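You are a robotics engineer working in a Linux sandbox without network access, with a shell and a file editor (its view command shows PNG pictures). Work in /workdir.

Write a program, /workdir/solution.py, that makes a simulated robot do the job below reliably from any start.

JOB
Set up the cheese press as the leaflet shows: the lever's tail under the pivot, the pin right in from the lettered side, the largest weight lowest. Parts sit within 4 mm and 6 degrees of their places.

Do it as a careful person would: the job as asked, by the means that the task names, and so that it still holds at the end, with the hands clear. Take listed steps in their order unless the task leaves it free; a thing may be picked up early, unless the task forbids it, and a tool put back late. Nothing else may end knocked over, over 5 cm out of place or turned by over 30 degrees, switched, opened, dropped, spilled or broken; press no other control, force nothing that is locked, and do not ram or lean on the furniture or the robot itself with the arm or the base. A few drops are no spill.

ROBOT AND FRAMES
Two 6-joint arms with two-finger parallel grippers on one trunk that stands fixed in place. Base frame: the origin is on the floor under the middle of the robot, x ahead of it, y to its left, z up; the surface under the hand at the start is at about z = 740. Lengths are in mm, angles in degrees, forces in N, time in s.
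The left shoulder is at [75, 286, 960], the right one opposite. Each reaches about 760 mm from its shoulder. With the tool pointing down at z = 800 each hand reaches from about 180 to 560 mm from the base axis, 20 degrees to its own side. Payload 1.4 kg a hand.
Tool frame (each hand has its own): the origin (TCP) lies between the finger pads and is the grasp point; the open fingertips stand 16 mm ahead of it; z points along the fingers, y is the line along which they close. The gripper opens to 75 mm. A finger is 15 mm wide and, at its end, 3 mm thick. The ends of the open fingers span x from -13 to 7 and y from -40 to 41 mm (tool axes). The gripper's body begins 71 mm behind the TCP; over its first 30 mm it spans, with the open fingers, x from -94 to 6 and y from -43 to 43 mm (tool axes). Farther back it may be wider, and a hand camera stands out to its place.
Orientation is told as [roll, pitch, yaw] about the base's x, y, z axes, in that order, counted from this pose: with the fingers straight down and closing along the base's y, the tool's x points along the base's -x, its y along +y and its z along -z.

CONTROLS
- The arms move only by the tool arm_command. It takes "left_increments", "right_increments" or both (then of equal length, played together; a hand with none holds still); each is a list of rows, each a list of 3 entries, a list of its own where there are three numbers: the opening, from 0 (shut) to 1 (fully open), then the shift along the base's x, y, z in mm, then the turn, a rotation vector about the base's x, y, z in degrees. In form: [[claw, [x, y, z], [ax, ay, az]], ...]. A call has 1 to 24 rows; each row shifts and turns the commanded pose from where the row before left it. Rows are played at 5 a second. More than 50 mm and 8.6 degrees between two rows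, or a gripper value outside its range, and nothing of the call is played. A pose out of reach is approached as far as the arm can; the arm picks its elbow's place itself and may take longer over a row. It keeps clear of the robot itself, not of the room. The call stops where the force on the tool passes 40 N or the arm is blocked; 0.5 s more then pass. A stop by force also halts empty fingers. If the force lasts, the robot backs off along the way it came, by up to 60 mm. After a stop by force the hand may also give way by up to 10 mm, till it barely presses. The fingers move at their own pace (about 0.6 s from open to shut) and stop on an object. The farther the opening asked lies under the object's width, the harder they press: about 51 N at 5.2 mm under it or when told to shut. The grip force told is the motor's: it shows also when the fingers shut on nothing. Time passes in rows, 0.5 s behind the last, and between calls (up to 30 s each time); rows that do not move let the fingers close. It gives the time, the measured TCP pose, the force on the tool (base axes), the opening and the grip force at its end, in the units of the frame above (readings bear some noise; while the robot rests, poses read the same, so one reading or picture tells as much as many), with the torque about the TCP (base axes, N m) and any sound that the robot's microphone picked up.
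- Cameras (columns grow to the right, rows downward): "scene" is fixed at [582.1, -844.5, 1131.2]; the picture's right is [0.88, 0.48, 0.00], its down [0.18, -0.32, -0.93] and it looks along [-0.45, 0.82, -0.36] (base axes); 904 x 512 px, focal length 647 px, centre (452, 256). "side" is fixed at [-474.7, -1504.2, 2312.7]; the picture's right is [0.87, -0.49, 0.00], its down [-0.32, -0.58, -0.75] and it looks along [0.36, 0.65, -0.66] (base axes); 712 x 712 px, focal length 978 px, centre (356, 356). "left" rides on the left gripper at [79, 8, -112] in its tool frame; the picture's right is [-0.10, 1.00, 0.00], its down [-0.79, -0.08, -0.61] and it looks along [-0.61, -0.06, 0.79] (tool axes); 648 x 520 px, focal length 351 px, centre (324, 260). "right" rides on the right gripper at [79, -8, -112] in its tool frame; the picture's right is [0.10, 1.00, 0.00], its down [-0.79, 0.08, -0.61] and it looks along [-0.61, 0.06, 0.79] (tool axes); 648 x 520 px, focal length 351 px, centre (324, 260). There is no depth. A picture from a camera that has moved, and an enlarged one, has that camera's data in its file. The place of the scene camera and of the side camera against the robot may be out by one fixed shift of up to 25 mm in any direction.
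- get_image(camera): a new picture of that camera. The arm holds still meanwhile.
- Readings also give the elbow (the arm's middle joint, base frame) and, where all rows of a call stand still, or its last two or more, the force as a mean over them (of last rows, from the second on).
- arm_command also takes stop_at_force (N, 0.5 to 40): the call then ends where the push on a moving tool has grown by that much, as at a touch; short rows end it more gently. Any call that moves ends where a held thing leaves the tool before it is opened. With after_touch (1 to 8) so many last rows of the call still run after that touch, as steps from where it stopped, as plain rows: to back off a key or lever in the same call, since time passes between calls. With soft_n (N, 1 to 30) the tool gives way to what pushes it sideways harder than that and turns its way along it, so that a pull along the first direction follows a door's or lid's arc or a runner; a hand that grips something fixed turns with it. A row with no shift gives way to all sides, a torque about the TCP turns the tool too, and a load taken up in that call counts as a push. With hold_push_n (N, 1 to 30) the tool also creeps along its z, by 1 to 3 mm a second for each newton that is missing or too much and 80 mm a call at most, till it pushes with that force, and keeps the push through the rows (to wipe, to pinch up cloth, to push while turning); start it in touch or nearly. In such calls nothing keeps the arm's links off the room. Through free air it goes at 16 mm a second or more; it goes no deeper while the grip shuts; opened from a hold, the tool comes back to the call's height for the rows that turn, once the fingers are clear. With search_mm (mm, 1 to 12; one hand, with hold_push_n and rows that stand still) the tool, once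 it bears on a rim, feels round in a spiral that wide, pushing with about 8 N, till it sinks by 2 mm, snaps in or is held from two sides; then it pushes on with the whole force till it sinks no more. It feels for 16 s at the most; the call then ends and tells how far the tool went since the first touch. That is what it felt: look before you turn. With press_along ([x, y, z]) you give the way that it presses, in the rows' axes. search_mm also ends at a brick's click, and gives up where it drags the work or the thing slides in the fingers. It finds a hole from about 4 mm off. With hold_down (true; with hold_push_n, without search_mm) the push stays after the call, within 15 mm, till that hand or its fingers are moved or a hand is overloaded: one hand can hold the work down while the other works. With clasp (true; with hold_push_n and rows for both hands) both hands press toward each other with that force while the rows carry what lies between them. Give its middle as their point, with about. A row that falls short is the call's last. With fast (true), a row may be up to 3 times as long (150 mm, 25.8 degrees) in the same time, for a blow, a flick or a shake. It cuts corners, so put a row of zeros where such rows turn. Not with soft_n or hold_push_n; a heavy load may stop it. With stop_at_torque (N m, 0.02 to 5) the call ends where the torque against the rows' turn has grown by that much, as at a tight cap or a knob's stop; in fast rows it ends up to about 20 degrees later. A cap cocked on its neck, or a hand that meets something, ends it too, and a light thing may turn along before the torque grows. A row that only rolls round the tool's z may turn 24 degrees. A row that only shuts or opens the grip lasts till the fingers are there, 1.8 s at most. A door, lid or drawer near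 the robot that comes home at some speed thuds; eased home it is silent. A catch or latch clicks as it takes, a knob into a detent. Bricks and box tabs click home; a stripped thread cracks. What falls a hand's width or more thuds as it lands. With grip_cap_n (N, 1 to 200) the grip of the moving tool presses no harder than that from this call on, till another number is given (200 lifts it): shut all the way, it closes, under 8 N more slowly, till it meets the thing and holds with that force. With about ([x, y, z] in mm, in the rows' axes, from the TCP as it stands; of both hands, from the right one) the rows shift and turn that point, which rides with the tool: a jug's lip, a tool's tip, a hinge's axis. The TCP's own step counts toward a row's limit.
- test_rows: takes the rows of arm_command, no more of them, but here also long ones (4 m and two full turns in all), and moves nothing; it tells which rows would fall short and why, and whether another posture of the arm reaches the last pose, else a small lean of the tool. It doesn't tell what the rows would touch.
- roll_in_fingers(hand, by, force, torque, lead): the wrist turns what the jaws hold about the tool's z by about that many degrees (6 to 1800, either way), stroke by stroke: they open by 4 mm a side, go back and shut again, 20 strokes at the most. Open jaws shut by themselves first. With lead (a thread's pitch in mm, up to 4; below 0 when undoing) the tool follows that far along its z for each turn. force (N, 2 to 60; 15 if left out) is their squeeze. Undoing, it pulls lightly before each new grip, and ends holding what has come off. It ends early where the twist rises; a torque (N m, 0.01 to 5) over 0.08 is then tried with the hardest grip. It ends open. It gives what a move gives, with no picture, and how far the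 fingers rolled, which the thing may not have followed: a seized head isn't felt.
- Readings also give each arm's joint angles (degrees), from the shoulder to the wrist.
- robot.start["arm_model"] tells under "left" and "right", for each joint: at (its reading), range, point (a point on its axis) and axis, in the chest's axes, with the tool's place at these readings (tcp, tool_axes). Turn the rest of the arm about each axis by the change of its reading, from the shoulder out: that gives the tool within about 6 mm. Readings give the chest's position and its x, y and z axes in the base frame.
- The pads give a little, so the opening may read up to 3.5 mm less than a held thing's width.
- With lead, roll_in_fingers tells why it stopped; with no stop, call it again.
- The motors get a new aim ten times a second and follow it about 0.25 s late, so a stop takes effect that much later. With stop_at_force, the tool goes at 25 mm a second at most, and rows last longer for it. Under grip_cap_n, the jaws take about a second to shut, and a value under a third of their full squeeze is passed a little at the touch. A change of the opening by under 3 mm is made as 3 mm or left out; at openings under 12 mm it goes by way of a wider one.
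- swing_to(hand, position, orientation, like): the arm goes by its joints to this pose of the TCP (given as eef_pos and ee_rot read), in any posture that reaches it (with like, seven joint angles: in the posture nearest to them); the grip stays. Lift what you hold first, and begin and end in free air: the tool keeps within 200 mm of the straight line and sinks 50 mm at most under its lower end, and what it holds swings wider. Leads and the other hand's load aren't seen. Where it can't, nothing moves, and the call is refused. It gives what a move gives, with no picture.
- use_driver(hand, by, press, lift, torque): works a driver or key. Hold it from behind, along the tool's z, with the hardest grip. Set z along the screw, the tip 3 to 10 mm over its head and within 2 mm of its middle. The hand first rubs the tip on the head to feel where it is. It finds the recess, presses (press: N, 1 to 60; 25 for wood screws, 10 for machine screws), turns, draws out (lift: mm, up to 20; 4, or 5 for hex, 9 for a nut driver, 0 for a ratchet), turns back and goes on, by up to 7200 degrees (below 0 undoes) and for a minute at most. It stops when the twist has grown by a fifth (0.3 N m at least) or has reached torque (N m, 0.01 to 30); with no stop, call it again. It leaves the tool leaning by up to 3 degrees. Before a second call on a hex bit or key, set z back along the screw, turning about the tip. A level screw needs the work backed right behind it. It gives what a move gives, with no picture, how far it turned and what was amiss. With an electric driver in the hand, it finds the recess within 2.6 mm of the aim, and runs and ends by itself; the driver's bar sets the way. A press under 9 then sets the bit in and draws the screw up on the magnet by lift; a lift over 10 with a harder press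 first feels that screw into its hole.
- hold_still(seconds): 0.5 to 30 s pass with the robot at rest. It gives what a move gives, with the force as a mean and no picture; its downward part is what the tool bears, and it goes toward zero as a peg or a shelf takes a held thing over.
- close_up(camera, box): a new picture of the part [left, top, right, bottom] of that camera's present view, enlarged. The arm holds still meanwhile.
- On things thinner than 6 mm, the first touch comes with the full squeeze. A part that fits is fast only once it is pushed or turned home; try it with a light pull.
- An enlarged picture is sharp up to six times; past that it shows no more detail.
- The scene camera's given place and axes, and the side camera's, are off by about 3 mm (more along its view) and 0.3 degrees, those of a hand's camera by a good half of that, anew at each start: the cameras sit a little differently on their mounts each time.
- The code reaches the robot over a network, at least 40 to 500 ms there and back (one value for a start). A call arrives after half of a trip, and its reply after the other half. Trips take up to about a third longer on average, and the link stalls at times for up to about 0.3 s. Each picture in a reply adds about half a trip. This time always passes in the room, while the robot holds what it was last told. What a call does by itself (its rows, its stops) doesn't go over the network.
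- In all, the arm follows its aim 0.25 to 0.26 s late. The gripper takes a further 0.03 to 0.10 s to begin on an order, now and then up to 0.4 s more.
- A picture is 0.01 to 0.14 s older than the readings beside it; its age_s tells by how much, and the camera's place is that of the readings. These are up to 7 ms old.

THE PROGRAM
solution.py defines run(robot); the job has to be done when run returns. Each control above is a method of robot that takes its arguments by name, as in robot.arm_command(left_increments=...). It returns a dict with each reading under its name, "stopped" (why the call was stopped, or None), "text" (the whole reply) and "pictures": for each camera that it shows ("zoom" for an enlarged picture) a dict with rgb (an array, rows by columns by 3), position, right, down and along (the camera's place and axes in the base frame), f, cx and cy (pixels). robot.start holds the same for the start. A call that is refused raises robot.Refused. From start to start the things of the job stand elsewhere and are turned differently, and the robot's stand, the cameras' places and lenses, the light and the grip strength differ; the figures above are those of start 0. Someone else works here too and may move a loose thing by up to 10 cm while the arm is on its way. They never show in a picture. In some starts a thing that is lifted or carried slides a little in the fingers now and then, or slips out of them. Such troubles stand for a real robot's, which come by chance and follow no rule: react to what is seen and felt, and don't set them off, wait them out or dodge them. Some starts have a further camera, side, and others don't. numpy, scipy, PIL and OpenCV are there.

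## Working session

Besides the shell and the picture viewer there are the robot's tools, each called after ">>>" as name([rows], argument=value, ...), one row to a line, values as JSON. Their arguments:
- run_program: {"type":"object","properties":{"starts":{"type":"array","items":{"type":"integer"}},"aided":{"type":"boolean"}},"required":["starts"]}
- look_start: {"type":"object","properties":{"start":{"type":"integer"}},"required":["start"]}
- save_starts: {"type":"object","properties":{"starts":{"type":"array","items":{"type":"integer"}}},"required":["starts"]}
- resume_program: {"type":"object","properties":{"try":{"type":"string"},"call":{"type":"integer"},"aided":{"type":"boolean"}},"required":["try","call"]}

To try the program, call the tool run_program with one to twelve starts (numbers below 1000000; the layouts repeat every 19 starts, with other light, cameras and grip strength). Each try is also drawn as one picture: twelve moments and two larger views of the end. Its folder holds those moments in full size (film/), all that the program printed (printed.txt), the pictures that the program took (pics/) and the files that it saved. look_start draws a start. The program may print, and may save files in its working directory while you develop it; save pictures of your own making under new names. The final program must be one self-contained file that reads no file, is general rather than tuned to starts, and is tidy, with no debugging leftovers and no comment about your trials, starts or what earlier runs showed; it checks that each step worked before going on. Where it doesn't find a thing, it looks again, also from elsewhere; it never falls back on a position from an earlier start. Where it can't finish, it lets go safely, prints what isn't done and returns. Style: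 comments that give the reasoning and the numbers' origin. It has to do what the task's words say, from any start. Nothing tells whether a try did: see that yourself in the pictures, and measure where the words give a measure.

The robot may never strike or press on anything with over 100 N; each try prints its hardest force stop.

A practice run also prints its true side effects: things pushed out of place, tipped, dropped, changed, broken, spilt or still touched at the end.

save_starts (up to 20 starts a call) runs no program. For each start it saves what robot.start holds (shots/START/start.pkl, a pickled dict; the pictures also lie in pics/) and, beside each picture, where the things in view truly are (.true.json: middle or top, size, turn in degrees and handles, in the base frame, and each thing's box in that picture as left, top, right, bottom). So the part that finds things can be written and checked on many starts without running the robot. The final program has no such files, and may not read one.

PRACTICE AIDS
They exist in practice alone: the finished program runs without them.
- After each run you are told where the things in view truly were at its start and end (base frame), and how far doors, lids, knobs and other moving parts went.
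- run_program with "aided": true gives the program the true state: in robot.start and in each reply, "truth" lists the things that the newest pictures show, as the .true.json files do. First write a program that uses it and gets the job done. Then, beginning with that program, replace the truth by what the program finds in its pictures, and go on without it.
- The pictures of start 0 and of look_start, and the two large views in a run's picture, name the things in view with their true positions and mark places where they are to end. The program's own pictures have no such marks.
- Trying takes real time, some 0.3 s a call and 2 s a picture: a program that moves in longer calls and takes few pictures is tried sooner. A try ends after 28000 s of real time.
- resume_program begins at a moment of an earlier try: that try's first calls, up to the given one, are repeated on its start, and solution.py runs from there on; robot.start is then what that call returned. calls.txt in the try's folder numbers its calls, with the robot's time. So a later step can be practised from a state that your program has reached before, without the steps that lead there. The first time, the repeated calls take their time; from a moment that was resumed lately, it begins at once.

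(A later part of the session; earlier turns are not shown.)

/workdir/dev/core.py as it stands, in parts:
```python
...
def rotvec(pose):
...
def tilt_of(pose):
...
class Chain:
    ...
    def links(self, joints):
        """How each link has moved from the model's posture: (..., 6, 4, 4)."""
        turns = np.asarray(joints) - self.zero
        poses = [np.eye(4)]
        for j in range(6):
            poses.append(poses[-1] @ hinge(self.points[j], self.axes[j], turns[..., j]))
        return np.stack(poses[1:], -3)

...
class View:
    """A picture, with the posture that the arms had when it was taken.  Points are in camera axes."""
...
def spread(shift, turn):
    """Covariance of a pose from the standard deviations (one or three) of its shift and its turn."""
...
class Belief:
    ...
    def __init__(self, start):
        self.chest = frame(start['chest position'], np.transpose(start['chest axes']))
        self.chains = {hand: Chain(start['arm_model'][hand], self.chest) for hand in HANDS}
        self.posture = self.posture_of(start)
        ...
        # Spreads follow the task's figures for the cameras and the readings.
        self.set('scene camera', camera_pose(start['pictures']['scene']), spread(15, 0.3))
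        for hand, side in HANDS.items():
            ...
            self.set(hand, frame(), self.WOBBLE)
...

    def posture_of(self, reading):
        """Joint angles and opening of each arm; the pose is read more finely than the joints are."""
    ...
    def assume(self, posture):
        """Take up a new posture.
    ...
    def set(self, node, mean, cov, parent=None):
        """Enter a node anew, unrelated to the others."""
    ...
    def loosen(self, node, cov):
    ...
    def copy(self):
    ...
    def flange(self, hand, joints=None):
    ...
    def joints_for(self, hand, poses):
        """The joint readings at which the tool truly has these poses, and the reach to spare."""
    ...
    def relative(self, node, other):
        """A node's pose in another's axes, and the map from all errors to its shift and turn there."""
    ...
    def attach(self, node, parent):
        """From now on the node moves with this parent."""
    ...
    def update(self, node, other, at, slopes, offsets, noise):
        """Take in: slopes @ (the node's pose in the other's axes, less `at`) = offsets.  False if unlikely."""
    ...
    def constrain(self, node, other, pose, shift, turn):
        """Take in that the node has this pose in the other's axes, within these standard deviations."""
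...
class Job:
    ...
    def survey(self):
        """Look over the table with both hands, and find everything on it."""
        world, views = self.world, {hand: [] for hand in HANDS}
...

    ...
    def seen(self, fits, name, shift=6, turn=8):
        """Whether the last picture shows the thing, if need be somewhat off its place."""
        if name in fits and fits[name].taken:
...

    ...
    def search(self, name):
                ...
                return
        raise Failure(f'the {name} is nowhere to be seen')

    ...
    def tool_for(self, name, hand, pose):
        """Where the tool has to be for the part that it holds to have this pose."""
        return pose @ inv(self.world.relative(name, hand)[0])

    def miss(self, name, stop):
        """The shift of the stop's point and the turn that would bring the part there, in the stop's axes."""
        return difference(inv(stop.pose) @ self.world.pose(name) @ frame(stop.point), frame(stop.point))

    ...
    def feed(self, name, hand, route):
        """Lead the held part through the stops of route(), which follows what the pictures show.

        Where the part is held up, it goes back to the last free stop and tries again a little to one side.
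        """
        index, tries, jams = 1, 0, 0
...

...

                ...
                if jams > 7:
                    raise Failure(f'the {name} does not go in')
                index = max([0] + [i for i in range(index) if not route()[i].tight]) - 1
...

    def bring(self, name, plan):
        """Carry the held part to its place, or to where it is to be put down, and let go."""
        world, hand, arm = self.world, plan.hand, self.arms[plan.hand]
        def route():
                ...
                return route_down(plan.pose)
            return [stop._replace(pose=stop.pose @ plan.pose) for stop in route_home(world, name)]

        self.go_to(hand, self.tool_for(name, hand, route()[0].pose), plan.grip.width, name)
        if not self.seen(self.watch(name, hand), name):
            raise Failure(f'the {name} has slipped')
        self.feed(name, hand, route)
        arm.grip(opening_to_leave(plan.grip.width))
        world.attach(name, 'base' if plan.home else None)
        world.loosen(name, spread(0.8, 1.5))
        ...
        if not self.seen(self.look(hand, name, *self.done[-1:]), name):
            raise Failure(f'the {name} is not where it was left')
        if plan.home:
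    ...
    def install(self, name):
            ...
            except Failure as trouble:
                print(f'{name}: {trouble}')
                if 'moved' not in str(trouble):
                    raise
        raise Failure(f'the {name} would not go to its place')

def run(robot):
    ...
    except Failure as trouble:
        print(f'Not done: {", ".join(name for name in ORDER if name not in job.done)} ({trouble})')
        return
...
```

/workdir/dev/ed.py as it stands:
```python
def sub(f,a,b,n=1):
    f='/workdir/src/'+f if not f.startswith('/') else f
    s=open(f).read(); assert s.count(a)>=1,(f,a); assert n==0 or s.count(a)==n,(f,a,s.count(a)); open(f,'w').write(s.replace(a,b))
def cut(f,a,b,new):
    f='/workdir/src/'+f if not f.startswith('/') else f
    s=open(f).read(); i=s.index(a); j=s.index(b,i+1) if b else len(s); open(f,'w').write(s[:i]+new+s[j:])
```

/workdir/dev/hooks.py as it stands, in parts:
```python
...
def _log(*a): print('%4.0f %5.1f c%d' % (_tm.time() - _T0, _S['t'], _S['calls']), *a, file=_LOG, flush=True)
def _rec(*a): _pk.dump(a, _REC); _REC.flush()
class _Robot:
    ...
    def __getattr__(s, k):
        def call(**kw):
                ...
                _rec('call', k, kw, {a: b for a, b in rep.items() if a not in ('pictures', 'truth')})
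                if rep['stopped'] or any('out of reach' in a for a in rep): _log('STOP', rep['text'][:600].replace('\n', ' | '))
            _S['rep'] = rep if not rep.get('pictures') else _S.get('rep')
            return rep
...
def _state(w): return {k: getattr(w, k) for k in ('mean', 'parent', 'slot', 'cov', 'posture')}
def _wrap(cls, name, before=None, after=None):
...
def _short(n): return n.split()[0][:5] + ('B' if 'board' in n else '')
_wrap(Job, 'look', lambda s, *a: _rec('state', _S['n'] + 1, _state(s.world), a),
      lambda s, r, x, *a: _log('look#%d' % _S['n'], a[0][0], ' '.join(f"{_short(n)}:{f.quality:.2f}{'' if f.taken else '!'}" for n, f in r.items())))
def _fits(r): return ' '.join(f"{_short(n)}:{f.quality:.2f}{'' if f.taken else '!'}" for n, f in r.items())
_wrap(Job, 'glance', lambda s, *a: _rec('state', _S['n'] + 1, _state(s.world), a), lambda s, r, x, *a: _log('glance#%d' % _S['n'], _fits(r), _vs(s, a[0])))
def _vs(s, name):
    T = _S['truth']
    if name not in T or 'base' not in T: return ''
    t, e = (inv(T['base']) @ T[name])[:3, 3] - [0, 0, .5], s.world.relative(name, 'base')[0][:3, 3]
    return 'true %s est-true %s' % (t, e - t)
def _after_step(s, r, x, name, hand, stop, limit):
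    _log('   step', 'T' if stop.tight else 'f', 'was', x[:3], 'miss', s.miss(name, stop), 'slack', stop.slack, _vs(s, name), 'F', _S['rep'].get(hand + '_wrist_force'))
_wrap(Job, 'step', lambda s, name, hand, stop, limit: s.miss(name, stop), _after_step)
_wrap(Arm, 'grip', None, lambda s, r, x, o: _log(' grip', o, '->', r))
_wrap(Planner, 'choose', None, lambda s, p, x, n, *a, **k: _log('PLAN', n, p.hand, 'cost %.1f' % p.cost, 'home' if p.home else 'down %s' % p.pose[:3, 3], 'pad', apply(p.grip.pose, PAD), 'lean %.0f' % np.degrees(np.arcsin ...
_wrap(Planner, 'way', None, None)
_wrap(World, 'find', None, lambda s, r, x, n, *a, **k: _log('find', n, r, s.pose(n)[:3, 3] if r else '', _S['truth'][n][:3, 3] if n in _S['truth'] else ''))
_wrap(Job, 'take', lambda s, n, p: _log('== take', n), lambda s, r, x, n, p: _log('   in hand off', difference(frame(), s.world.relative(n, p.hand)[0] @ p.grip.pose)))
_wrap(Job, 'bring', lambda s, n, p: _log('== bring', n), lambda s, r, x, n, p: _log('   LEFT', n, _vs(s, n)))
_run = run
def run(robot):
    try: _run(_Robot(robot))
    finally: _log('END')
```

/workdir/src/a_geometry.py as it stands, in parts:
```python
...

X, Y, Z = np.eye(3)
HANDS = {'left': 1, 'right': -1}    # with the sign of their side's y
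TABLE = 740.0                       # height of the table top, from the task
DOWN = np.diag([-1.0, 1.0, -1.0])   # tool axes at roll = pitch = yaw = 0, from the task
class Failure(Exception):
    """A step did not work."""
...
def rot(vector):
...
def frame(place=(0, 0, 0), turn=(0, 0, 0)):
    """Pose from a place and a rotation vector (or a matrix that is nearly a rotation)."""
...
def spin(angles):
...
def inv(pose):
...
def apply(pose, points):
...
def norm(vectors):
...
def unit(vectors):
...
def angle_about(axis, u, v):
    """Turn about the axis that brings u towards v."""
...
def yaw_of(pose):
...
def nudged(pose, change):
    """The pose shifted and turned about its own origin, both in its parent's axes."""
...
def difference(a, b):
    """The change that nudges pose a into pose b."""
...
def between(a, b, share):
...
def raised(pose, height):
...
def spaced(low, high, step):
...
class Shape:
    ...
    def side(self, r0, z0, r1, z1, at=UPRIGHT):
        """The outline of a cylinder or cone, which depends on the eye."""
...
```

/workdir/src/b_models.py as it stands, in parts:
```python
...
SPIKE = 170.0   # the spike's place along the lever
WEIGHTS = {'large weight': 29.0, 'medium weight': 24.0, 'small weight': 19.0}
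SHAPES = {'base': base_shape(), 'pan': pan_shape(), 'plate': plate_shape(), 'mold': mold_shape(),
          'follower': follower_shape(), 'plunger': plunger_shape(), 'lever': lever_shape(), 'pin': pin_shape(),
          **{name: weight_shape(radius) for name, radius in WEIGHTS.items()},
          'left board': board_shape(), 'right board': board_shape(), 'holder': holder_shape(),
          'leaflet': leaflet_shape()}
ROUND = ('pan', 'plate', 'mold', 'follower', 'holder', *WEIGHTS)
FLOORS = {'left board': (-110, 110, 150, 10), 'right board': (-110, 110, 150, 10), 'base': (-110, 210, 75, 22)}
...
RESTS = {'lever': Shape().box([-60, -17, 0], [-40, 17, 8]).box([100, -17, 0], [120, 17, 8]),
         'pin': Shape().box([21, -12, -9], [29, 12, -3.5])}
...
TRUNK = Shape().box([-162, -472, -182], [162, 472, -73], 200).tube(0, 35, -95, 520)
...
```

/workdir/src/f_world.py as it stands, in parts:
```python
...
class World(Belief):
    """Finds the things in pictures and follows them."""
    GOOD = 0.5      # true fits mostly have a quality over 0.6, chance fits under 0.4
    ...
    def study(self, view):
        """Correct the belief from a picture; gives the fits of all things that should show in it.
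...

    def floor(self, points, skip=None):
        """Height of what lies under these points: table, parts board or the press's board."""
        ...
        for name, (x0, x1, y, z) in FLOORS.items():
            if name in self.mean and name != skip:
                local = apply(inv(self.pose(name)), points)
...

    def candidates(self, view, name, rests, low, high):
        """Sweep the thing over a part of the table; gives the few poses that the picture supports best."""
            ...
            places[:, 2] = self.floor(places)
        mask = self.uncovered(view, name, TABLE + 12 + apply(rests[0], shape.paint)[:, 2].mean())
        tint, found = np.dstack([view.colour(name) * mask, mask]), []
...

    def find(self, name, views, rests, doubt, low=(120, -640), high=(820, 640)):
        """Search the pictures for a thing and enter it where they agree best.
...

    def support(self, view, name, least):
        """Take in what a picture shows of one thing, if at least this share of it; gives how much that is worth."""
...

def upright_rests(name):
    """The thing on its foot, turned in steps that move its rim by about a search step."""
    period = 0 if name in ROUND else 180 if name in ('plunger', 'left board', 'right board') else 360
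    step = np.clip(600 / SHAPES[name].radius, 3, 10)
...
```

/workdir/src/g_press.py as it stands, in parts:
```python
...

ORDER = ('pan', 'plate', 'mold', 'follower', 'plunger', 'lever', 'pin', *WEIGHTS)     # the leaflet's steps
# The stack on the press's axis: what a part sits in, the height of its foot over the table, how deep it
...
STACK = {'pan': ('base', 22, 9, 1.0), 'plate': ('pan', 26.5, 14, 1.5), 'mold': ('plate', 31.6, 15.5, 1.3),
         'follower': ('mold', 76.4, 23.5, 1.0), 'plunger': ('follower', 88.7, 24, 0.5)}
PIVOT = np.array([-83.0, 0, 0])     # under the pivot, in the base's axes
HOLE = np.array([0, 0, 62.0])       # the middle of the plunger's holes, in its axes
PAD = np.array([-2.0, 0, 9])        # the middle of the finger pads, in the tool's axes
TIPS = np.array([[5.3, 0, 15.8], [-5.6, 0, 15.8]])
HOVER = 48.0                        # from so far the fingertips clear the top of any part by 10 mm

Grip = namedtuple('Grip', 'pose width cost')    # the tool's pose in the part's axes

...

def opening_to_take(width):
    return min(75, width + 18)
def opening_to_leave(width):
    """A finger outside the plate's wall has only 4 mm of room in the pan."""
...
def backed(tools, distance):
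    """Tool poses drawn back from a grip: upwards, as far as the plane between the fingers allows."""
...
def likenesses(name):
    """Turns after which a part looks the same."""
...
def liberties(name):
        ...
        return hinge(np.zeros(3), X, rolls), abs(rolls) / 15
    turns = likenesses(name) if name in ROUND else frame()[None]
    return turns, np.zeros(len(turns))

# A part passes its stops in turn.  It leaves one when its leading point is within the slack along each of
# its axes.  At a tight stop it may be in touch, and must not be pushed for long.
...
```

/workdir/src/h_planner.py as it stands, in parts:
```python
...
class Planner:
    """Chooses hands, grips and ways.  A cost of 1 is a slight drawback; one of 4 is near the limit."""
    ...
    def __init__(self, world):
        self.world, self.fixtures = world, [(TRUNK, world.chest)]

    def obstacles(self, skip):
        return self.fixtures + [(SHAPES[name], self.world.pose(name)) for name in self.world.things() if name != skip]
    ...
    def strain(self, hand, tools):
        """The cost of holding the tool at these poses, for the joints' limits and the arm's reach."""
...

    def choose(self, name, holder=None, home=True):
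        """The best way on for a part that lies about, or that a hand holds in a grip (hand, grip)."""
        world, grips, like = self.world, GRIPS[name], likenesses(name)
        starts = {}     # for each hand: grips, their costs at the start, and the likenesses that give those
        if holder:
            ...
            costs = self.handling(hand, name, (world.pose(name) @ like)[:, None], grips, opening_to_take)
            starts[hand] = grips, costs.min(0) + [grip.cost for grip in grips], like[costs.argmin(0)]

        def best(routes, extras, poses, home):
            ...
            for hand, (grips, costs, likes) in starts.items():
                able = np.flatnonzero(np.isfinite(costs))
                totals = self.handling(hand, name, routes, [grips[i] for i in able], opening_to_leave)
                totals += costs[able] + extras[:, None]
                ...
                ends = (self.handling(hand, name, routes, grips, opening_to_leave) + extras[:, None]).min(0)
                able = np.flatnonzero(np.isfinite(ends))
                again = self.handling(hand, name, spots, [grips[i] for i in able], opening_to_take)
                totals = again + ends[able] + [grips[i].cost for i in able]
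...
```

```bash
cd /workdir/dev
cat > e1.py <<'E'
from ed import *
# ---- world
cut('f_world.py','    def candidates(self','        mask = self.uncovered','''    def candidates(self, view, name, search):
        """Sweep the thing over a part of the table; gives the few poses that the picture supports best."""
        shape, camera, rests = SHAPES[name], inv(self.pose(view.camera)), search.rests
        step = np.clip(shape.radius / 11, 2.5, 14)
        grid = np.meshgrid(*(spaced(a, b, step) for a, b in zip(*search.area)), TABLE + search.level)
        places = np.stack(grid, -1).reshape(-1, 3)
        if name not in (*FLOORS, 'leaflet'):
            places[:, 2] = np.maximum(places[:, 2], self.floor(places))
''')
sub('f_world.py',"TABLE + 12 + apply(rests[0]","TABLE + search.level + 12 + apply(rests[0]")
cut('f_world.py','    def find(self','    def support(self','''    def find(self, name, views, searches, least=0.0):
        """Search the pictures for a thing, and enter it where they agree best if that is worth enough."""
        best, posture = None, self.posture
        for search, view in ((search, view) for search in searches for view in views):
            self.assume(view.posture)
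            poses, step = self.candidates(view, name, search)
            for pose in poses:
                twin, (height, tilt) = self.copy(), search.doubt
                twin.set(name, pose, spread([100, 100, height], [tilt, tilt, 8]))
                # Where it lies in the picture is known to a step, however far off the camera may be.
                twin.constrain(name, view.camera, twin.relative(name, view.camera)[0], [step, step, 3 * step], 90)
                merit = twin.support(view, name, 0.3)
                if merit:
                    merit += sum(twin.support(other, name, 0.15) for other in views if other is not view)
                # A search with more freedom always fits a little better, so it has to do clearly better.
                if merit > least * (1.25 if best and search is not winner else 1):
                    best, least, winner = twin, merit, search
            if best and least > self.SURE:
                break
        if best:
            vars(self).update(vars(best))
        self.assume(posture)
        return best is not None

''')
cut('f_world.py','def upright_rests',None,'''# Poses in which a thing may rest, the standard deviations of its height and tilt from them, the corners of
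# the area to sweep, and the height over the table of what it rests on, if that is no board.
Search = namedtuple('Search', 'rests doubt area level')
EVERYWHERE = ((120, -640), (820, 640))
# The turns by which a tall part falls over.  The lever then lies on its side, or on an edge and its collar.
FALLS = {'mold': [90 * X], 'plunger': [90 * X, 90 * Y], 'lever': [82 * X, -82 * X]}


def rests(name, tips=(0 * X,), step=None):
    """The thing tipped by each of these turns and set on a floor, at yaws that move its rim by a search step."""
    shape, upright = SHAPES[name], not np.any(tips)
    period = 360 if not upright else 1 if name in ROUND else 180 if name == 'plunger' or 'board' in name else 360
    yaws = np.arange(0, period, step or np.clip(600 / shape.radius, 3, 10))
    poses = [spin(yaw) @ frame(turn=tip) for tip in tips for yaw in yaws]
    return [raised(pose, -apply(pose, shape.skin)[:, 2].min()) for pose in poses]


def searches(name, doubt=(2, 2), area=EVERYWHERE, level=0):
    """The ways in which a thing may lie, the likeliest first: on its foot, fallen over, or propped up."""
    found = [Search(rests(name), doubt, area, level)]
    if name in FALLS:
        found.append(Search(rests(name, FALLS[name]), np.hypot(doubt, (4, 5)), area, level))
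    if name in ROUND:
        found.append(Search(rests(name, [12 * X, 24 * X, 36 * X], 30), np.hypot(doubt, (6, 7)), area, level - 4))
    return found


''')
sub('f_world.py',"places[:, 2] = np.maximum(places[:, 2], self.floor(places))","places[:, 2] = np.maximum(places[:, 2], self.floor(places))")
sub('f_world.py',"area, level - 4))","area, level))")
sub('f_world.py',"def floor(self, points, skip=None):","def floor(self, points):")
sub('f_world.py',"if name in self.mean and name != skip:","if name in self.mean:")
# ---- press
cut('g_press.py',"Grip = namedtuple","def opening_to_take",'''SUPPORTS = {**{name: STACK[name][0] for name in STACK}, 'lever': 'base', 'pin': 'plunger', **dict.fromkeys(WEIGHTS, 'lever')}

Grip = namedtuple('Grip', 'pose width cost firm')   # the tool's pose in the part's axes; firm enough to fit it by?


def pinches(place, closing, width, cost=0.0, leans=(-15, 0, 12, 22, 30, 37, 43, 48, 55), firm=True):
    """Grips whose fingertips come down to a place: either way round, and leaning more or less to reach far."""
    grips = []
    for y in (closing, -closing):
        for lean in leans:
            axes = np.transpose([np.cross(y, -Z), y, -Z]) @ rot(-lean * Y)
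            depth = ((TIPS - PAD) @ axes[2]).min()
            grips.append(Grip(frame(place - depth * Z - axes @ PAD, axes), width, cost + (lean / 40) ** 2, firm))
    return grips


# Wide parts are taken by their wall.  The lever balances near x = 55, and the pin must be held far back
# on its head if the fingers are not to meet the plunger first.
GRIPS = {'pan': pinches([0, 60.6, 6.5], Y, 3.2), 'plate': pinches([0, 49.5, 10], Y, 3),
         'mold': pinches([0, 44.85, 52], Y, 3.7), 'follower': pinches([0, 0, 18], Y, 40),
         'plunger': pinches([0, 0, 48], Y, 34) + pinches([0, 0, 40], X, 28, 0.7),
         'lever': [grip for x in (40, 55, 70, 85, 100, 115) for grip in pinches([x, 0, 10], Y, 16, ((x - 55) / 35) ** 2)],
         'pin': [grip for x in (-9, -12, -15, -18) for grip in pinches([x, 0, -6], Y, 20.8, ((x + 9) / 7) ** 2)],
         **{name: pinches([0, 0, 2.5], Y, 2 * radius) for name, radius in WEIGHTS.items()}}
# A part that has fallen over is taken with the hand leaning one way, and stands once it leans the other way.
# The lever then has only its spike to offer.
RIGHTING = (-55, -48, -42, 62, 70)
GRIPS['mold'] += pinches([0, 44.85, 52], Y, 3.7, 0, RIGHTING)
GRIPS['plunger'] += pinches([0, 0, 48], Y, 34, 0, RIGHTING) + pinches([0, 0, 40], X, 28, 0.7, RIGHTING)
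GRIPS['lever'] += pinches([SPIKE, 0, 42], X, 8, 4, (55, *RIGHTING), False)


''')
cut('g_press.py',"    turns = likenesses(name) if name in ROUND","# A part passes",'''    return likenesses(name), np.zeros(len(likenesses(name)))


''')
cut('g_press.py',"# A part passes",None,'''# A part passes its stops in turn, moving against `out`.  It leaves one when its leading point is within the
# slack along each of the stop's axes.  At a tight stop it may be in touch, and must not be pushed for long.
Stop = namedtuple('Stop', 'pose point out slack tight')
LOOSE = 4.0     # slack in a direction in which the part is guided anyway
NOWHERE = np.zeros(3)


def approach(seat, depth, gap, point=NOWHERE, out=Z):
    """Stops on a straight way to the mouth of a hole of this depth, with this gap across.

    The steps shrink towards the mouth, which gives the arm's error time to die down.
    """
    gate = 0.55 + 0.4 * np.asarray(gap)
    return [Stop(seat @ frame((depth + distance) * out), point, out, np.where(out, along, gate + more), False)
            for distance, more, along in ((20, 7, 8), (11, 2.5, 3), (6, 1, 2.5), (2.5, 0, 1.6))]


def entry(seat, depth, point=NOWHERE, out=Z, last=LOOSE):
    """Stops within the hole, so close that a jam brings no more than some 20 N; the last lies 1 mm too deep."""
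    distances = spaced(max(depth - 6, -1), -1, 9)
    return [Stop(seat @ frame(distance * out), point, out, np.where(out, 2.4, LOOSE if distance > -1 else last), True)
            for distance in distances]


def route_home(world, name):
    """The stops by which a part goes to its place, as the press stands now."""
    base = world.pose('base')
    if name in STACK:
        # A part goes in on the axis of the one below.  Then it is drawn towards the axis of the press, so that
        # the gaps do not add up; a little away from the post, where the lever's tail has only 1 mm to spare.
        below, height, depth, gap = STACK[name]
        place = world.relative(below, 'base')[0][:3, 3] * [1, 1, 0]
        inwards = 0.4 * X - place
        mouth, seat = (base @ frame(place + unit(inwards) * min(norm(inwards), way) + Z * height) for way in (0.2 * gap, 2.5))
        return approach(mouth, depth, gap) + entry(seat, depth, last=1.5)
    if name in WEIGHTS:
        height = 26 + 14 * list(WEIGHTS).index(name)
        seat = world.pose('lever') @ frame([SPIKE, 0, height])
        return approach(seat, 74 - height, 2.0) + entry(seat, 74 - height)
    plunger = world.relative('plunger', 'base')[0]
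    plunger = plunger @ spin(180 * (plunger[0, 0] < 0))
    if name == 'pin':
        seat = base @ plunger @ frame(HOLE - 17 * Y, 90 * Z)
        return approach(seat, 42, 1.5, 42 * X, -X) + entry(seat, 42, 42 * X, -X)
    # The lever drops into the fork with its tail short of the post.  Then it slides under the pivot with
    # its tail 6 degrees down, which leaves 4 mm above and below, and levels out with the holes in line.
    place = np.maximum(apply(plunger, HOLE), [-0.3, -np.inf, 0])

    def lever(yaw, shift, dip):
        return base @ frame(place, yaw * Z) @ frame(shift, -dip * Y) @ frame(-12 * Z)

    yaw = angle_about(Z, X, place - PIVOT)
    fork, slot, tail = lever(yaw_of(plunger), [35, 0, 11], 0), lever(yaw, [9, 0, 6], 6), np.array([-97, 0, 12])
    return [*approach(fork, 15, [8, 0.7, 0], -35 * X), *entry(fork, 15, -35 * X),
            *approach(slot, 18, [0, 1, 4], tail, X)[2:], *entry(slot, 18, tail, X),
            Stop(lever(yaw, 2 * Z, 2), 12 * Z, Z, np.array([0.8, LOOSE, 2.4]), False),
            Stop(lever(yaw, -Z, 1), 12 * Z, Z, np.array([1.2, LOOSE, 2.4]), True)]


def route_down(spot):
    """The stops by which a part is put down in the open."""
    return [Stop(raised(spot, height), NOWHERE, Z, np.array([8, 8, slack]), height < 0)
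            for height, slack in ((25, 8), (5, 3), (-1, 2.0))]


def at_home(world, name):
    """Whether a part is within three quarters of the 4 mm and 6 degrees that the job allows."""
    stop = route_home(world, name)[-1]
    pose = inv(stop.pose @ frame(stop.out)) @ world.pose(name)
    axes = [2] if name in ROUND else [0] if name == 'pin' else [0, 2]
    return norm(apply(pose, stop.point) - stop.point) < 3 and abs(pose[axes, axes]).min() > np.cos(np.radians(4.5))


''')
sub('g_press.py',"NOWHERE","ORIGIN",0)
sub('g_press.py',"ORIGIN = np.zeros(3)\n","")
sub('a_geometry.py',"X, Y, Z = np.eye(3)\n","X, Y, Z = np.eye(3)\nORIGIN = np.zeros(3)\n")
# ---- planner
sub('h_planner.py','''        self.world, self.fixtures = world, [(TRUNK, world.chest)]
''','''        self.world, self.fixtures = world, [(TRUNK, world.chest)]
        self.random = np.random.default_rng(0)
''')
sub('h_planner.py','''    def choose(self, name, holder=None, home=True):
        """The best way on for a part that lies about, or that a hand holds in a grip (hand, grip)."""
        world, grips, like = self.world, GRIPS[name], likenesses(name)
''','''    def choose(self, name, holder=None, home=True, whim=0):
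        """The best way on for a part that lies about, or that a hand holds in a grip (hand, grip).

        With a whim, costs are changed by chance, so that what has failed is not simply repeated.
        """
        world, grips, like = self.world, GRIPS[name], likenesses(name)
''')
sub('h_planner.py','''            starts[hand] = grips, costs.min(0)''','''            costs += whim * self.random.random(costs.shape) + whim * self.random.random(len(grips))
            starts[hand] = grips, costs.min(0)''')
sub('h_planner.py','''                able = np.flatnonzero(np.isfinite(costs))
''','''                able = np.flatnonzero(np.isfinite(costs) & [grip.firm or not home for grip in grips])
''')
sub('h_planner.py','''                able = np.flatnonzero(np.isfinite(ends))
''','''                able = np.flatnonzero(np.isfinite(ends) & [grip.firm for grip in grips])
''')
E
python3 e1.py
cat > ../src/i_arm.py <<'E'
# ------------------------------------------------------------------------------------------ motion

class Arm:
    """Moves one arm.

    The tool rests some millimetres off its aim and strays by about half a millimetre with each move.
    So every move is a change from the present readings, and a fine one is repeated until it is good.
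    """
    QUICK, GENTLE = 34.0, 6.0   # greatest steps of a row, in mm; 5.5 mm count as a degree, as in a row's limits

    def __init__(self, robot, world, hand):
        self.robot, self.world, self.hand = robot, world, hand
        self.opening = 75.0     # what the fingers are told
        self.gripped = 0.0      # what they read when they took hold of a part
        self.lead = ORIGIN      # how far the aim has run ahead of the tool since it last moved freely

    def place(self):
        return self.world.chains[self.hand].tool(self.world.posture[self.hand][0])[:3, 3]

    def gap(self):
        return self.world.posture[self.hand][1]

    def holds(self):
        """Whether the fingers still stand about as far apart as when they took hold."""
        return self.gap() > 0.8 * self.gripped - 1.5

    def send(self, steps):
        steps, before = np.array(steps), self.place()
        rows = [[self.opening / 75, step[:3].tolist(), step[3:].tolist()] for step in steps]
        reply = self.robot.arm_command(**{self.hand + '_increments': rows})
        self.world.assume(self.world.posture_of(reply))
        if reply['stopped'] or any('out of reach' in key for key in reply):
            self.lead = ORIGIN
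            raise Failure(f"the {self.hand} arm stopped short ({reply['stopped'] or 'out of reach'})")
        self.lead = self.lead + steps[:, :3].sum(0) - (self.place() - before)
        if not self.holds():
            raise Failure(f'the {self.hand} hand has lost its hold')

    def follow(self, legs, pace):
        """Go along lines of joint readings, easing in and out of each, and let the arm come to rest."""
        def steps_of(joints):
            tools = self.world.chains[self.hand].tool(joints)
            return np.array([difference(a, b) for a, b in zip(tools, tools[1:])])

        calls = [[]]
        for leg in legs:
            steps = steps_of(leg)
            rows = np.pi / 2 * len(steps) * max(norm(steps[:, :3]).max(), 5.5 * norm(steps[:, 3:]).max()) / pace
            pieces = int(rows // 19) + 1    # a call has 24 rows at the most
            eased = (1 - np.cos(np.linspace(0, np.pi, int(rows / pieces) + 3))) / 2
            for piece in range(pieces if rows > 0.01 else 0):
                shares = (piece + eased) / pieces * len(steps)
                if len(calls[-1]) + len(eased) > 22:
                    calls.append([])
                calls[-1].extend(steps_of(np.transpose([np.interp(shares, range(len(leg)), joint) for joint in leg.T])))
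        calls[-1].extend(np.zeros((2, 6)))
        for steps in calls:
            self.send(steps)

    def travel(self, way):
        self.follow([np.linspace(a, b, 5) for a, b in zip(way, way[1:])], self.QUICK)
        self.lead = ORIGIN

    def glide(self, tool):
        """Move the tool gently in a straight line."""
        line = np.array([between(self.world.pose(self.hand), tool, share) for share in np.linspace(0, 1, 7)])
        self.follow([self.world.joints_for(self.hand, line)[0]], self.GENTLE)

    def relax(self):
        """Take back the aim's lead, with which the arm presses like a spring."""
        if norm(self.lead) > 3:
            self.send([np.r_[-self.lead / 3, ORIGIN]] * 3)
        self.lead = ORIGIN

    def grip(self, opening):
        """Move the fingers; gives the opening that they come to."""
        self.opening, self.gripped = opening, 0.0
        self.send(np.zeros((4, 6)))
        return self.gap()


E
cat > ../src/j_job.py <<'E'
# ----------------------------------------------------------------------------------------- the job

class Job:
    # Tool poses (x, y, z, lean, yaw) from which the left hand sees its half of the table; the right hand
    # takes their mirror images.  They pass over the press's post and short of the leaflet.
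    LOOKOUTS = [(330, 300, 1020, 15, 0), (400, 440, 1005, 0, -75), (440, 290, 1000, 0, -90), (400, 150, 1000, 0, -100)]
    PARKING = (260, 430, 1000, 0, 0)
    TROUBLES = 10   # so many things may go wrong with one part before the job is given up

    def __init__(self, robot):
        self.robot, self.world = robot, World(robot.start)
        self.planner = Planner(self.world)
        self.arms = {hand: Arm(robot, self.world, hand) for hand in HANDS}
        self.parked, self.lost, self.done = set(), set(), []
        self.hand = 'left'      # the hand at work
        self.held = None        # its grip, if it holds a part
        self.close = False      # whether it is down among the things
        self.view = None        # the last picture

    @property
    def arm(self):
        return self.arms[self.hand]

    # Getting about

    @staticmethod
    def lookout(hand, x, y, z, lean, yaw):
        return frame([x, HANDS[hand] * y, z], rot(HANDS[hand] * yaw * Z) @ rot(-lean * Y) @ DOWN)

    def park(self, hand):
        if hand not in self.parked:
            way = self.planner.way(hand, self.lookout(hand, *self.PARKING), 75)
            self.arms[hand].opening = 75
            self.arms[hand].travel(way)
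            self.parked.add(hand)

    def go_to(self, hand, tool, opening, load=None, short=0):
        """Travel to a tool pose, or stop so far short of it, with the other arm out of the way."""
        for other in HANDS.keys() - {hand}:
            self.park(other)
        self.hand = hand
        self.parked.discard(hand)
        way = self.planner.way(hand, tool, opening, load)
        while short and len(way) > 1 and norm(self.world.flange(hand, way[-1])[:3, 3] - tool[:3, 3]) < short:
            back = way[-2] - way[-1]
            way = way[:-1] if norm(back) < 2 else np.vstack([way[:-1], way[-1] + unit(back)])
        self.arm.opening = 0 if load else opening
        self.arm.travel(way)

    # Looking

    def picture(self, camera):
        self.view = View(camera, self.robot.get_image(camera=camera)['pictures'][camera], self.world.posture)
        return self.view

    def survey(self):
        """Look over the table with both hands, and find everything on it."""
        world, views = self.world, {hand: [] for hand in HANDS}
        for hand in reversed(HANDS):
            for lookout in self.LOOKOUTS:
                self.go_to(hand, self.lookout(hand, *lookout), 75)
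                views[hand].append(self.picture(hand))
                world.support(self.view, hand, 0)   # the fingers tell how the camera sits
        self.park('left')
        left, right = views['left'] + views['right'], views['right'] + views['left']
        scene, now = self.picture('scene'), world.posture
        # Large plain things come first and put the arms right.  Then the boards tell where the rest can lie.
        stages = [((8, 3), [('mold', right), ('follower', right), ('pan', left), ('plate', left), ('lever', left)]),
                  ((0.5, 0.1), [('base', right[3::-1] + left[:4]), ('right board', right[:4]), ('left board', left[:4])]),
                  ((2, 2), [(name, right) for name in (*WEIGHTS, 'pin', 'plunger', 'holder')]),
                  ((0.5, 0.1), [('leaflet', [scene] + left[::-1])])]
        halves = {'right board': ((120, -640), (820, 0)), 'left board': ((120, 0), (820, 640))}
        for doubt, wanted in stages:
            for name, pictures in wanted:
                if not world.find(name, pictures, searches(name, doubt, halves.get(name, EVERYWHERE))):
                    self.lost.add(name)
            for view in right + [scene]:
                world.study(view)
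        world.assume(now)
        self.planner.fixtures += [(shape, world.pose(name)) for name, shape in RESTS.items() if name in world.mean]

    def look(self, name=None):
        """Take a picture with the hand at work; gives the fits.  The named part may have shifted a little."""
        if name:
            self.world.loosen(name, spread(0.3, 0.3))
        return self.world.study(self.picture(self.hand))

    def glance(self, name):
        """Take an enlarged picture of a thing and its surroundings with the scene camera; gives the fits."""
        scene = self.robot.start['pictures']['scene']
        middle = apply(self.world.relative(name, 'scene camera')[0], SHAPES[name].middle)
        size = np.array(scene['rgb'].shape[1::-1])
        half = size / 2 * min(1, (SHAPES[name].radius + 110) * scene['f'] / middle[2] / (size[0] / 2))
        centre = np.clip(middle[:2] * scene['f'] / middle[2] + [scene['cx'], scene['cy']], half, size - half)
        reply = self.robot.close_up(camera='scene', box=np.r_[centre - half, centre + half].round().astype(int).tolist())
        self.view = View('scene', reply['pictures']['zoom'], self.world.posture)
        return self.world.study(self.view)

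    def seen(self, fits, name, shift=6, turn=8):
        """Whether the last picture shows the thing, if need be somewhat off its place."""
        if name in fits and fits[name].taken:
            return True
        twin = self.world.copy()
        twin.loosen(name, spread(shift, turn))
        if not twin.support(self.view, name, 0.1):
            return False
        vars(self.world).update(vars(twin))
        return True

    def searches_near(self, name):
        """Someone may move a thing by 100 mm.  One that was dropped may also lie on the press, up to its top."""
        place = self.world.pose(name)[:2, 3]
        if name == 'base':
            return searches(name, (0.5, 0.1), (place - 130, place + 130))
        found, axis = searches(name, (3, 4), (place - 150, place + 150)), self.world.pose('base')[:2, 3]
        if norm(place - axis) < 130:
            top = max([0] + [self.world.pose(part)[2, 3] + SHAPES[part].skin[:, 2].max() - TABLE for part in self.done])
            for level in np.arange(top, 30, -25):
                found += searches(name, (12, 6), (axis - 60, axis + 60), level)
        return found

    def locate(self, name):
        """Find a thing anew: near its last place from where the hand is, then from the lookouts, then anywhere."""
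        world, known = self.world, name in self.world.mean
        near = self.searches_near(name) if known else []
        place = world.pose(name)[:3, 3] if known else np.array([400, 0, TABLE])

        def aside(entry):
            camera = self.lookout(entry[0], *entry[1]) @ world.mean[entry[0] + ' camera']
            return -unit(apply(inv(camera), place))[2] + 0.3 * (entry[0] != self.hand)

        views = []
        for hand, lookout in [(self.hand, None)] + sorted(((hand, pose) for hand in HANDS for pose in self.LOOKOUTS), key=aside):
            if lookout:
                self.go_to(hand, self.lookout(hand, *lookout), 75)
            self.look()
            views.insert(0, self.view)
            if len(views) < 5 and world.find(name, views[:3], near, world.SURE / (1 + len(views))):
                break
        else:
            if not world.find(name, views, searches(name, (0.5, 0.1) if name == 'base' else (3, 4))):
                raise Failure(f'the {name} is nowhere to be seen')
        self.lost.discard(name)

    def lose(self, name, why):
        self.lost.add(name)
        raise Failure(f'the {name} {why}')

    def check_press(self):
        """See that nobody has moved the press, before the hand goes down to it."""
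        if not self.seen(self.look(), 'base', 3, 1) and not self.seen(self.glance('base'), 'base', 3, 1):
            self.lose('base', 'has moved')

    # Leading a held part

    def tool_for(self, name, pose):
        """Where the tool has to be for the part that it holds to have this pose."""
        return pose @ inv(self.world.relative(name, self.hand)[0])

    def miss(self, name, stop):
        """The shift of the stop's point and the turn that would bring the part there, in the stop's axes."""
        return difference(inv(stop.pose) @ self.world.pose(name) @ frame(stop.point), frame(stop.point))

    def excess(self, name, stop):
        """By how much the part is farther from a stop than it may be; to be past it is no fault."""
        miss = self.miss(name, stop)
        shift = miss[:3] - max(0, miss[:3] @ stop.out) * stop.out
        return max(*(abs(shift) - stop.slack), norm(miss[3:]) - 2.5)

    def watch(self, name):
        """Look at the held part, which may slide in the fingers, and at the parts that it may have nudged."""
        for part in self.done:
            self.world.loosen(part, spread([0.15, 0.15, 0.03], [0.08, 0.08, 0.2]))
        fits = self.look(name)
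        return self.seen(fits, name, 3, 5) or self.seen(fits, name, 8, 12)

    def step(self, name, stop, least=0, most=np.inf):
        """Move the held part towards a stop, advancing by no less and no more than so much.

        The joints stick and slip, so small corrections overshoot: they are made only in part.
        """
        change = self.miss(name, stop)
        ahead = -change[:3] @ stop.out
        across = change[:3] + ahead * stop.out
        change[:3] = across - unit(across) * min(0.3 * norm(across), 0.5) - np.clip(ahead, least, most) * stop.out
        change[3:] -= unit(change[3:]) * min(norm(change[3:]), 0.4)
        lead = inv(stop.pose) @ self.world.pose(name) @ frame(stop.point)
        self.arm.glide(self.tool_for(name, stop.pose @ nudged(lead, change) @ frame(-stop.point)))
        self.watch(name)

    def reach(self, name, aim):
        """Bring the held part to the stop that aim() gives; False if something holds it up.

        The arm presses with 2.5 N for each mm of lead from above, and with a fraction of that from the side.
        """
        for tries in range(5):
            self.step(name, aim(), most=3 if tries and aim().tight else np.inf)
            if self.excess(name, aim()) < 0 or aim().tight and norm(self.arm.lead * [0.4, 0.4, 1]) > 7:
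                break
        return self.excess(name, aim()) < 1.5

    def retreat(self, name, stops):
        self.arm.relax()
        for stop in reversed(stops):
            if not stop.tight:
                self.step(name, stop, least=-np.inf)

    def feed(self, name, route):
        """Lead the held part through the stops of route(), which follows what the pictures show.

        Where the part is held up, it goes back and tries again, ever farther to one side or another.
        """
        index, jams, aside = 1, 0, ORIGIN

        def aim():
            stop = route()[index]
            return stop._replace(pose=stop.pose @ frame(aside * (stop.out == 0)))

        while index < len(route()):
            tight = [stop.tight for stop in route()] + [True, True]
            if self.reach(name, aim):
                if tight[index]:
                    aside = ORIGIN
                else:
                    self.arm.lead = ORIGIN
                if tight[index:index + 3] == [False, False, True] and index + 3 < len(tight):
                    self.glance(name)
                index += 1
                continue
            jams += 1
            if jams > 5:
                raise Failure(f'the {name} does not go in')
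            aside = 0.5 * (jams - 1) * np.cos(2.4 * jams + np.array([0, np.pi / 2, 0]))
            first = max(i for i in range(1, index + 1) if not tight[i] and (i == 1 or tight[i - 1]))
            self.retreat(name, route()[first:index])
            index = first

    # The steps with one part

    def take(self, name, whim):
        """Go to a part, steering by sight, and grip it."""
        world, plan = self.world, self.planner.choose(name, whim=whim)
        grip, opening = plan.grip, opening_to_take(plan.grip.width)
        world.mean[name] = world.mean[name] @ plan.likeness
        self.go_to(plan.hand, backed(world.pose(name) @ grip.pose, HOVER), opening)
        for distance in (22, 0, 0, 0):
            if not self.seen(self.look(name), name):
                self.lose(name, 'is not where it was')
            tool = backed(world.pose(name) @ grip.pose, distance)
            if norm(world.pose(self.hand)[:3, 3] - tool[:3, 3]) < 1.5:
                break
            self.close = True
            self.arm.glide(tool)
        width = self.arm.grip(0)
        if abs(width - grip.width + 1) > 5:
            self.arm.grip(opening)
            raise Failure(f'the fingers missed the {name}')
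        self.held, self.arm.gripped = grip, width
        world.attach(name, self.hand)
        world.loosen(name, spread(1.5, 2.5))

    def bring(self, name, home):
        """Carry the held part to its place, or to where it is to be put down, and let go."""
        world = self.world
        grip = self.held._replace(pose=world.relative(self.hand, name)[0])
        plan = self.planner.choose(name, (self.hand, grip), home)

        def route():
            if not plan.home:
                return route_down(plan.pose)
            return [stop._replace(pose=stop.pose @ plan.pose, point=apply(inv(plan.pose), stop.point),
                                  out=stop.out @ plan.pose[:3, :3].round(6)) for stop in route_home(world, name)]

        if plan.home:
            self.go_to(self.hand, self.tool_for(name, route()[0].pose), grip.width, name, 110)
            self.check_press()
            self.watch(name) if False else None
        self.go_to(self.hand, self.tool_for(name, route()[0].pose), grip.width, name)
        self.close = True
        self.watch(name)
        self.feed(name, route)
        self.arm.relax()
        self.let_go(name, SUPPORTS[name] if plan.home else None)

    def let_go(self, name, support):
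        self.arm.grip(opening_to_leave(self.held.width))
        self.held = None
        self.world.attach(name, support)
        self.world.loosen(name, spread(0.8, 1.5))

    def back_off(self, name):
        """Bring the hand into free air, with the part if it holds it, and see where the part is."""
        world = self.world
        if self.held and not self.arm.holds():
            self.held, self.close, self.arm.gripped = None, True, 0.0
            world.attach(name, None)
            self.lost.add(name)
        if not self.close:
            return
        if self.held and name in ('lever', 'pin'):
            stops = route_home(world, name)
            gaps = [norm(self.miss(name, stop)[:3]) for stop in stops]
            if min(gaps) < 12:
                self.retreat(name, stops[:np.argmin(gaps)])
        self.close = False
        tools = np.array([backed(world.pose(self.hand), rise) for rise in (HOVER, 30, 15, 0)])
        self.arm.glide(tools[np.isfinite(self.planner.strain(self.hand, tools)[0]).argmax()])
        if self.held:
            self.watch(name)
        elif name not in self.lost and not self.seen(self.look(name), name) and not self.seen(self.glance(name), name):
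            self.lose(name, 'is not where it was left')

    def install(self, name):
        """Take a part to its place.  Whatever goes wrong, go on from what is then seen and felt."""
        world, troubles, takes, fits = self.world, 0, 0, 0
        while troubles < self.TROUBLES and takes < self.TROUBLES:
            try:
                self.back_off(name)
                for thing in ('base', name):
                    if thing in self.lost:
                        self.locate(thing)
                if self.held:
                    fits += 1
                    self.bring(name, home=fits < 4)
                elif at_home(world, name):
                    return self.accept(name)
                else:
                    takes, fits = takes + 1, 0
                    self.take(name, whim=max(0, takes - 2))
            except Failure as trouble:
                troubles += 1
                print(f'{name}: {trouble}')
        raise Failure(f'the {name} would not go to its place')

    def accept(self, name):
        """A part in the stack stands level on the one below and within its gap, which sharpens the belief."""
        world = self.world
        world.attach(name, SUPPORTS[name])
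        if name in STACK:
            below, height, _, gap = STACK[name]
            rise = height - (STACK[below][1] if below in STACK else 0)
            seat = frame(rise * Z, yaw_of(world.mean[name]) * Z)
            world.constrain(name, below, seat, [0.6 * gap, 0.6 * gap, 0.3], [0.3, 0.3, 90])
        self.done.append(name)


def run(robot):
    job = Job(robot)
    try:
        job.survey()
        for name in ORDER:
            job.install(name)
    except Failure as trouble:
        print(f'Not done: {", ".join(name for name in ORDER if name not in job.done)} ({trouble})')
        return
    for hand in HANDS:
        job.park(hand)
E
```

```text
(no output)
```

```bash
cd /workdir/dev; cat > e2.py <<'E'
from ed import *
f='j_job.py'
cut(f,"            return [stop._replace(pose=stop.pose @ plan.pose, point","        self.go_to(self.hand, self.tool_for(name, route()[0].pose), grip.width, name)\n",'''            return [stop._replace(pose=stop.pose @ plan.pose) for stop in route_home(world, name)]

        if plan.home:
            # Before going down to the press, see that nobody has moved it.
            self.go_to(self.hand, self.tool_for(name, route()[0].pose), grip.width, name, 110)
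            if not self.seen(self.watch(name), 'base', 3, 1) and not self.seen(self.glance('base'), 'base', 3, 1):
                self.lose('base', 'has moved')
''')
cut(f,"    def check_press","    # Leading a held part","")
sub(f,"        return self.seen(fits, name, 3, 5) or self.seen(fits, name, 8, 12)\n","        if not self.seen(fits, name, 3, 5):\n            self.seen(fits, name, 8, 12)\n        return fits\n")
sub(f,"for stop in route()] + [True, True]","for stop in route()]")
sub(f,"if tight[index:index + 3] == [False, False, True] and index + 3 < len(tight):","if tight[index + 1:index + 3] == [False, True]:")
sub(f,"world.find(name, views[:3], near, world.SURE / (1 + len(views)))","world.find(name, views, near, world.SURE / (1 + len(views)), 1)")
sub(f,'''        self.arm.grip(opening_to_leave(self.held.width))
        self.held = None
        self.world.attach(name, support)
        self.world.loosen(name, spread(0.8, 1.5))
''','''        width, self.held = self.held.width, None
        self.world.attach(name, support)
        self.world.loosen(name, spread(0.8, 1.5))
        self.arm.grip(opening_to_leave(width))
''')
sub(f,"                troubles += 1\n","                troubles, self.close = troubles + 1, True\n")
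sub(f,"self.held, self.close, self.arm.gripped = None, True, 0.0","self.held, self.arm.gripped = None, 0.0")
sub('f_world.py','''least=0.0):
        """Search the pictures for a thing, and enter it where they agree best if that is worth enough."""''','''least=0.0, sweeps=None):
        """Search the pictures (or so many of them) for a thing, and enter it where all agree best, if well enough."""''')
sub('f_world.py',"for search in searches for view in views):","for search in searches for view in views[:sweeps]):")
f='/workdir/dev/hooks.py'
cut(f,"_wrap(Job, 'look'",None,'''def _fits(r): return ' '.join(f"{_short(n)}:{f.quality:.2f}{'' if f.taken else '!'}" for n, f in r.items())
_wrap(Job, 'look', lambda s, *a: _rec('state', _S['n'] + 1, _state(s.world), a), lambda s, r, x, *a: _log('look#%d' % _S['n'], s.hand[0], _fits(r)))
_wrap(Job, 'glance', lambda s, *a: _rec('state', _S['n'] + 1, _state(s.world), a), lambda s, r, x, *a: _log('glance#%d' % _S['n'], _fits(r), _vs(s, a[0])))
_wrap(Job, 'seen', None, lambda s, r, x, fits, n, *a: None if n in fits and fits[n].taken else _log('   wide', n, a, r))
def _vs(s, name):
    T = _S['truth']
    if name not in T or 'base' not in T or 'base' not in s.world.mean: return ''
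    t, e = (inv(T['base']) @ T[name])[:3, 3] - [0, 0, .5], s.world.relative(name, 'base')[0][:3, 3]
    return 'true %s est-true %s' % (t, e - t)
def _after_step(s, r, x, name, stop, **k):
    _log('   step', 'b' if 'least' in k else 'T' if stop.tight else 'f', 'was', x[:3], 'miss', s.miss(name, stop), 'ex %.1f' % s.excess(name, stop), 'lead', s.arm.lead, _vs(s, name), 'F', _S['rep'].get(s.hand + '_wrist_force'))
_wrap(Job, 'step', lambda s, name, stop, **k: s.miss(name, stop), _after_step)
_wrap(Arm, 'grip', None, lambda s, r, x, o: _log(' grip', o, '->', r))
_wrap(Planner, 'choose', None, lambda s, p, x, n, *a, **k: _log('PLAN', n, p.hand, 'cost %.1f' % p.cost, 'home' if p.home else 'down %s' % p.pose[:3, 3], 'pad', apply(p.grip.pose, PAD), 'lean %.0f' % np.degrees(np.arcsin(-p.grip.pose[2, 0]))))
_wrap(Planner, 'way', None, None)
_wrap(World, 'find', None, lambda s, r, x, n, *a, **k: _log('find', n, r, (s.pose(n)[:3, 3], 'tilt %.0f' % tilt_of(s.pose(n))) if r else '', _S['truth'][n][:3, 3] if n in _S['truth'] else ''))
_wrap(Job, 'take', lambda s, n, **k: _log('== take', n), None)
_wrap(Job, 'locate', lambda s, n, **k: _log('== locate', n), None)
_wrap(Job, 'back_off', None, None)
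_wrap(Job, 'bring', lambda s, n, **k: _log('== bring', n), lambda s, r, x, n, **k: _log('   LEFT', n, _vs(s, n)))
_wrap(Job, 'accept', lambda s, n: _log('   HOME', n, _vs(s, n), 'turn', rotvec(s.world.relative(n, 'base')[0])), None)
_run = run
def run(robot):
    try: _run(_Robot(robot))
    except Exception:
        import traceback; _log('CRASH', traceback.format_exc()); print('CRASH')
    finally: _log('END')
''')
sub(f,"rep['text'][:600].replace('\\n', ' | ')","rep['stopped'], [(a, rep[a]) for a in rep if 'reach' in a or 'eef_pos' in a or 'wrist_force' in a]")
E
python3 e2.py; cd ..; python3 build.py dev/hooks.py; cat build.py
cat > dev/sm.py <<'E'
import sys,re,glob
for d in sorted(glob.glob(f'/workdir/runs/{sys.argv[1]}*')):
    if len(sys.argv)>2 and d.split('start')[-1] not in sys.argv[2:]: continue
    out=[]; l=''
    for l in open(d+'/log.txt'):
        if '== bring' in l: out.append('\n   '+l.split('bring')[1].strip()[:6]+' ')
        elif ' step ' in l: out.append(l.split(' step ')[1][0])
        elif 'PLAN' in l and ' down ' in l: out.append('v')
        elif 'HOME' in l: out.append(' H '+re.sub(r' +',' ',l[l.find('true'):l.find('turn')].strip()).replace('est-true','e').replace('true ',''))
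        elif 'FAIL in' in l and any('FAIL in '+k in l for k in ('take','bring','locate','back_off')): out.append('\n   ! '+l.strip()[:16]+' '+l.split('FAIL in')[1].strip()[:90])
        elif 'CRASH' in l: out.append('\n   CRASH')
    print(d.split('/')[-1],''.join(out),'\n  ',l.strip()[:60])
E
cd dev; OMP_NUM_THREADS=1 python3 t35.py 9 4 7 2>&1 | cut -c1-400
```

```text
import glob,sys
"""python3 build.py [extra.py ...] : joins src/*.py (and extras) into solution.py and dev/core.py"""
src=''.join(open(f).read() for f in sorted(glob.glob('/workdir/src/*.py')))
open('/workdir/dev/core.py','w').write(src)
open('/workdir/solution.py','w').write((src+''.join('\n\n'+open(f).read() for f in sys.argv[1:])).rstrip()+'\n')
9 y-87 22s panL 0.0/-0/z1018 plateL 0.0/-0/z980 moldR 0.1/-0/z874 folloR 0.2/12/z894 plungR 0.5/22/z937 leverL 1.5/30/z972 pinR 7.7/-0/z987 largeR 0.7/12/z992 mediuR 0.5/12/z992 smallR 0.4/22/z1014
4 y176 31s panL 0.2/-15/z821 plateL 0.3/22/z849 moldR 0.1/-0/z874 folloR 0.3/-15/z894 plungR 1.5/30/z929 leverL 7.8/-0/z934 DOWN[370.   9. 762.] y-100 leverR 0.3/22/z972 pinR 8.3/-0/z817 DOWN[ 363. -337.  759.] y-100 pinR 1.3/37/z943 largeR 0.7/12/z992 mediuR 0.4/12/z992 smallR 0.3/22/z992
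7 y-91 23s panL 0.0/-0/z1018 plateL 0.0/-0/z980 moldR 0.0/-0/z874 folloR 0.1/-0/z893 plungR 0.2/12/z937 leverL 0.7/30/z972 pinR 8.1/-15/z818 DOWN[ 235. -395.  759.] y-80 pinR 0.3/12/z988 largeR 0.7/12/z992 mediuR 0.4/12/z992 smallR 0.2/12/z992
```

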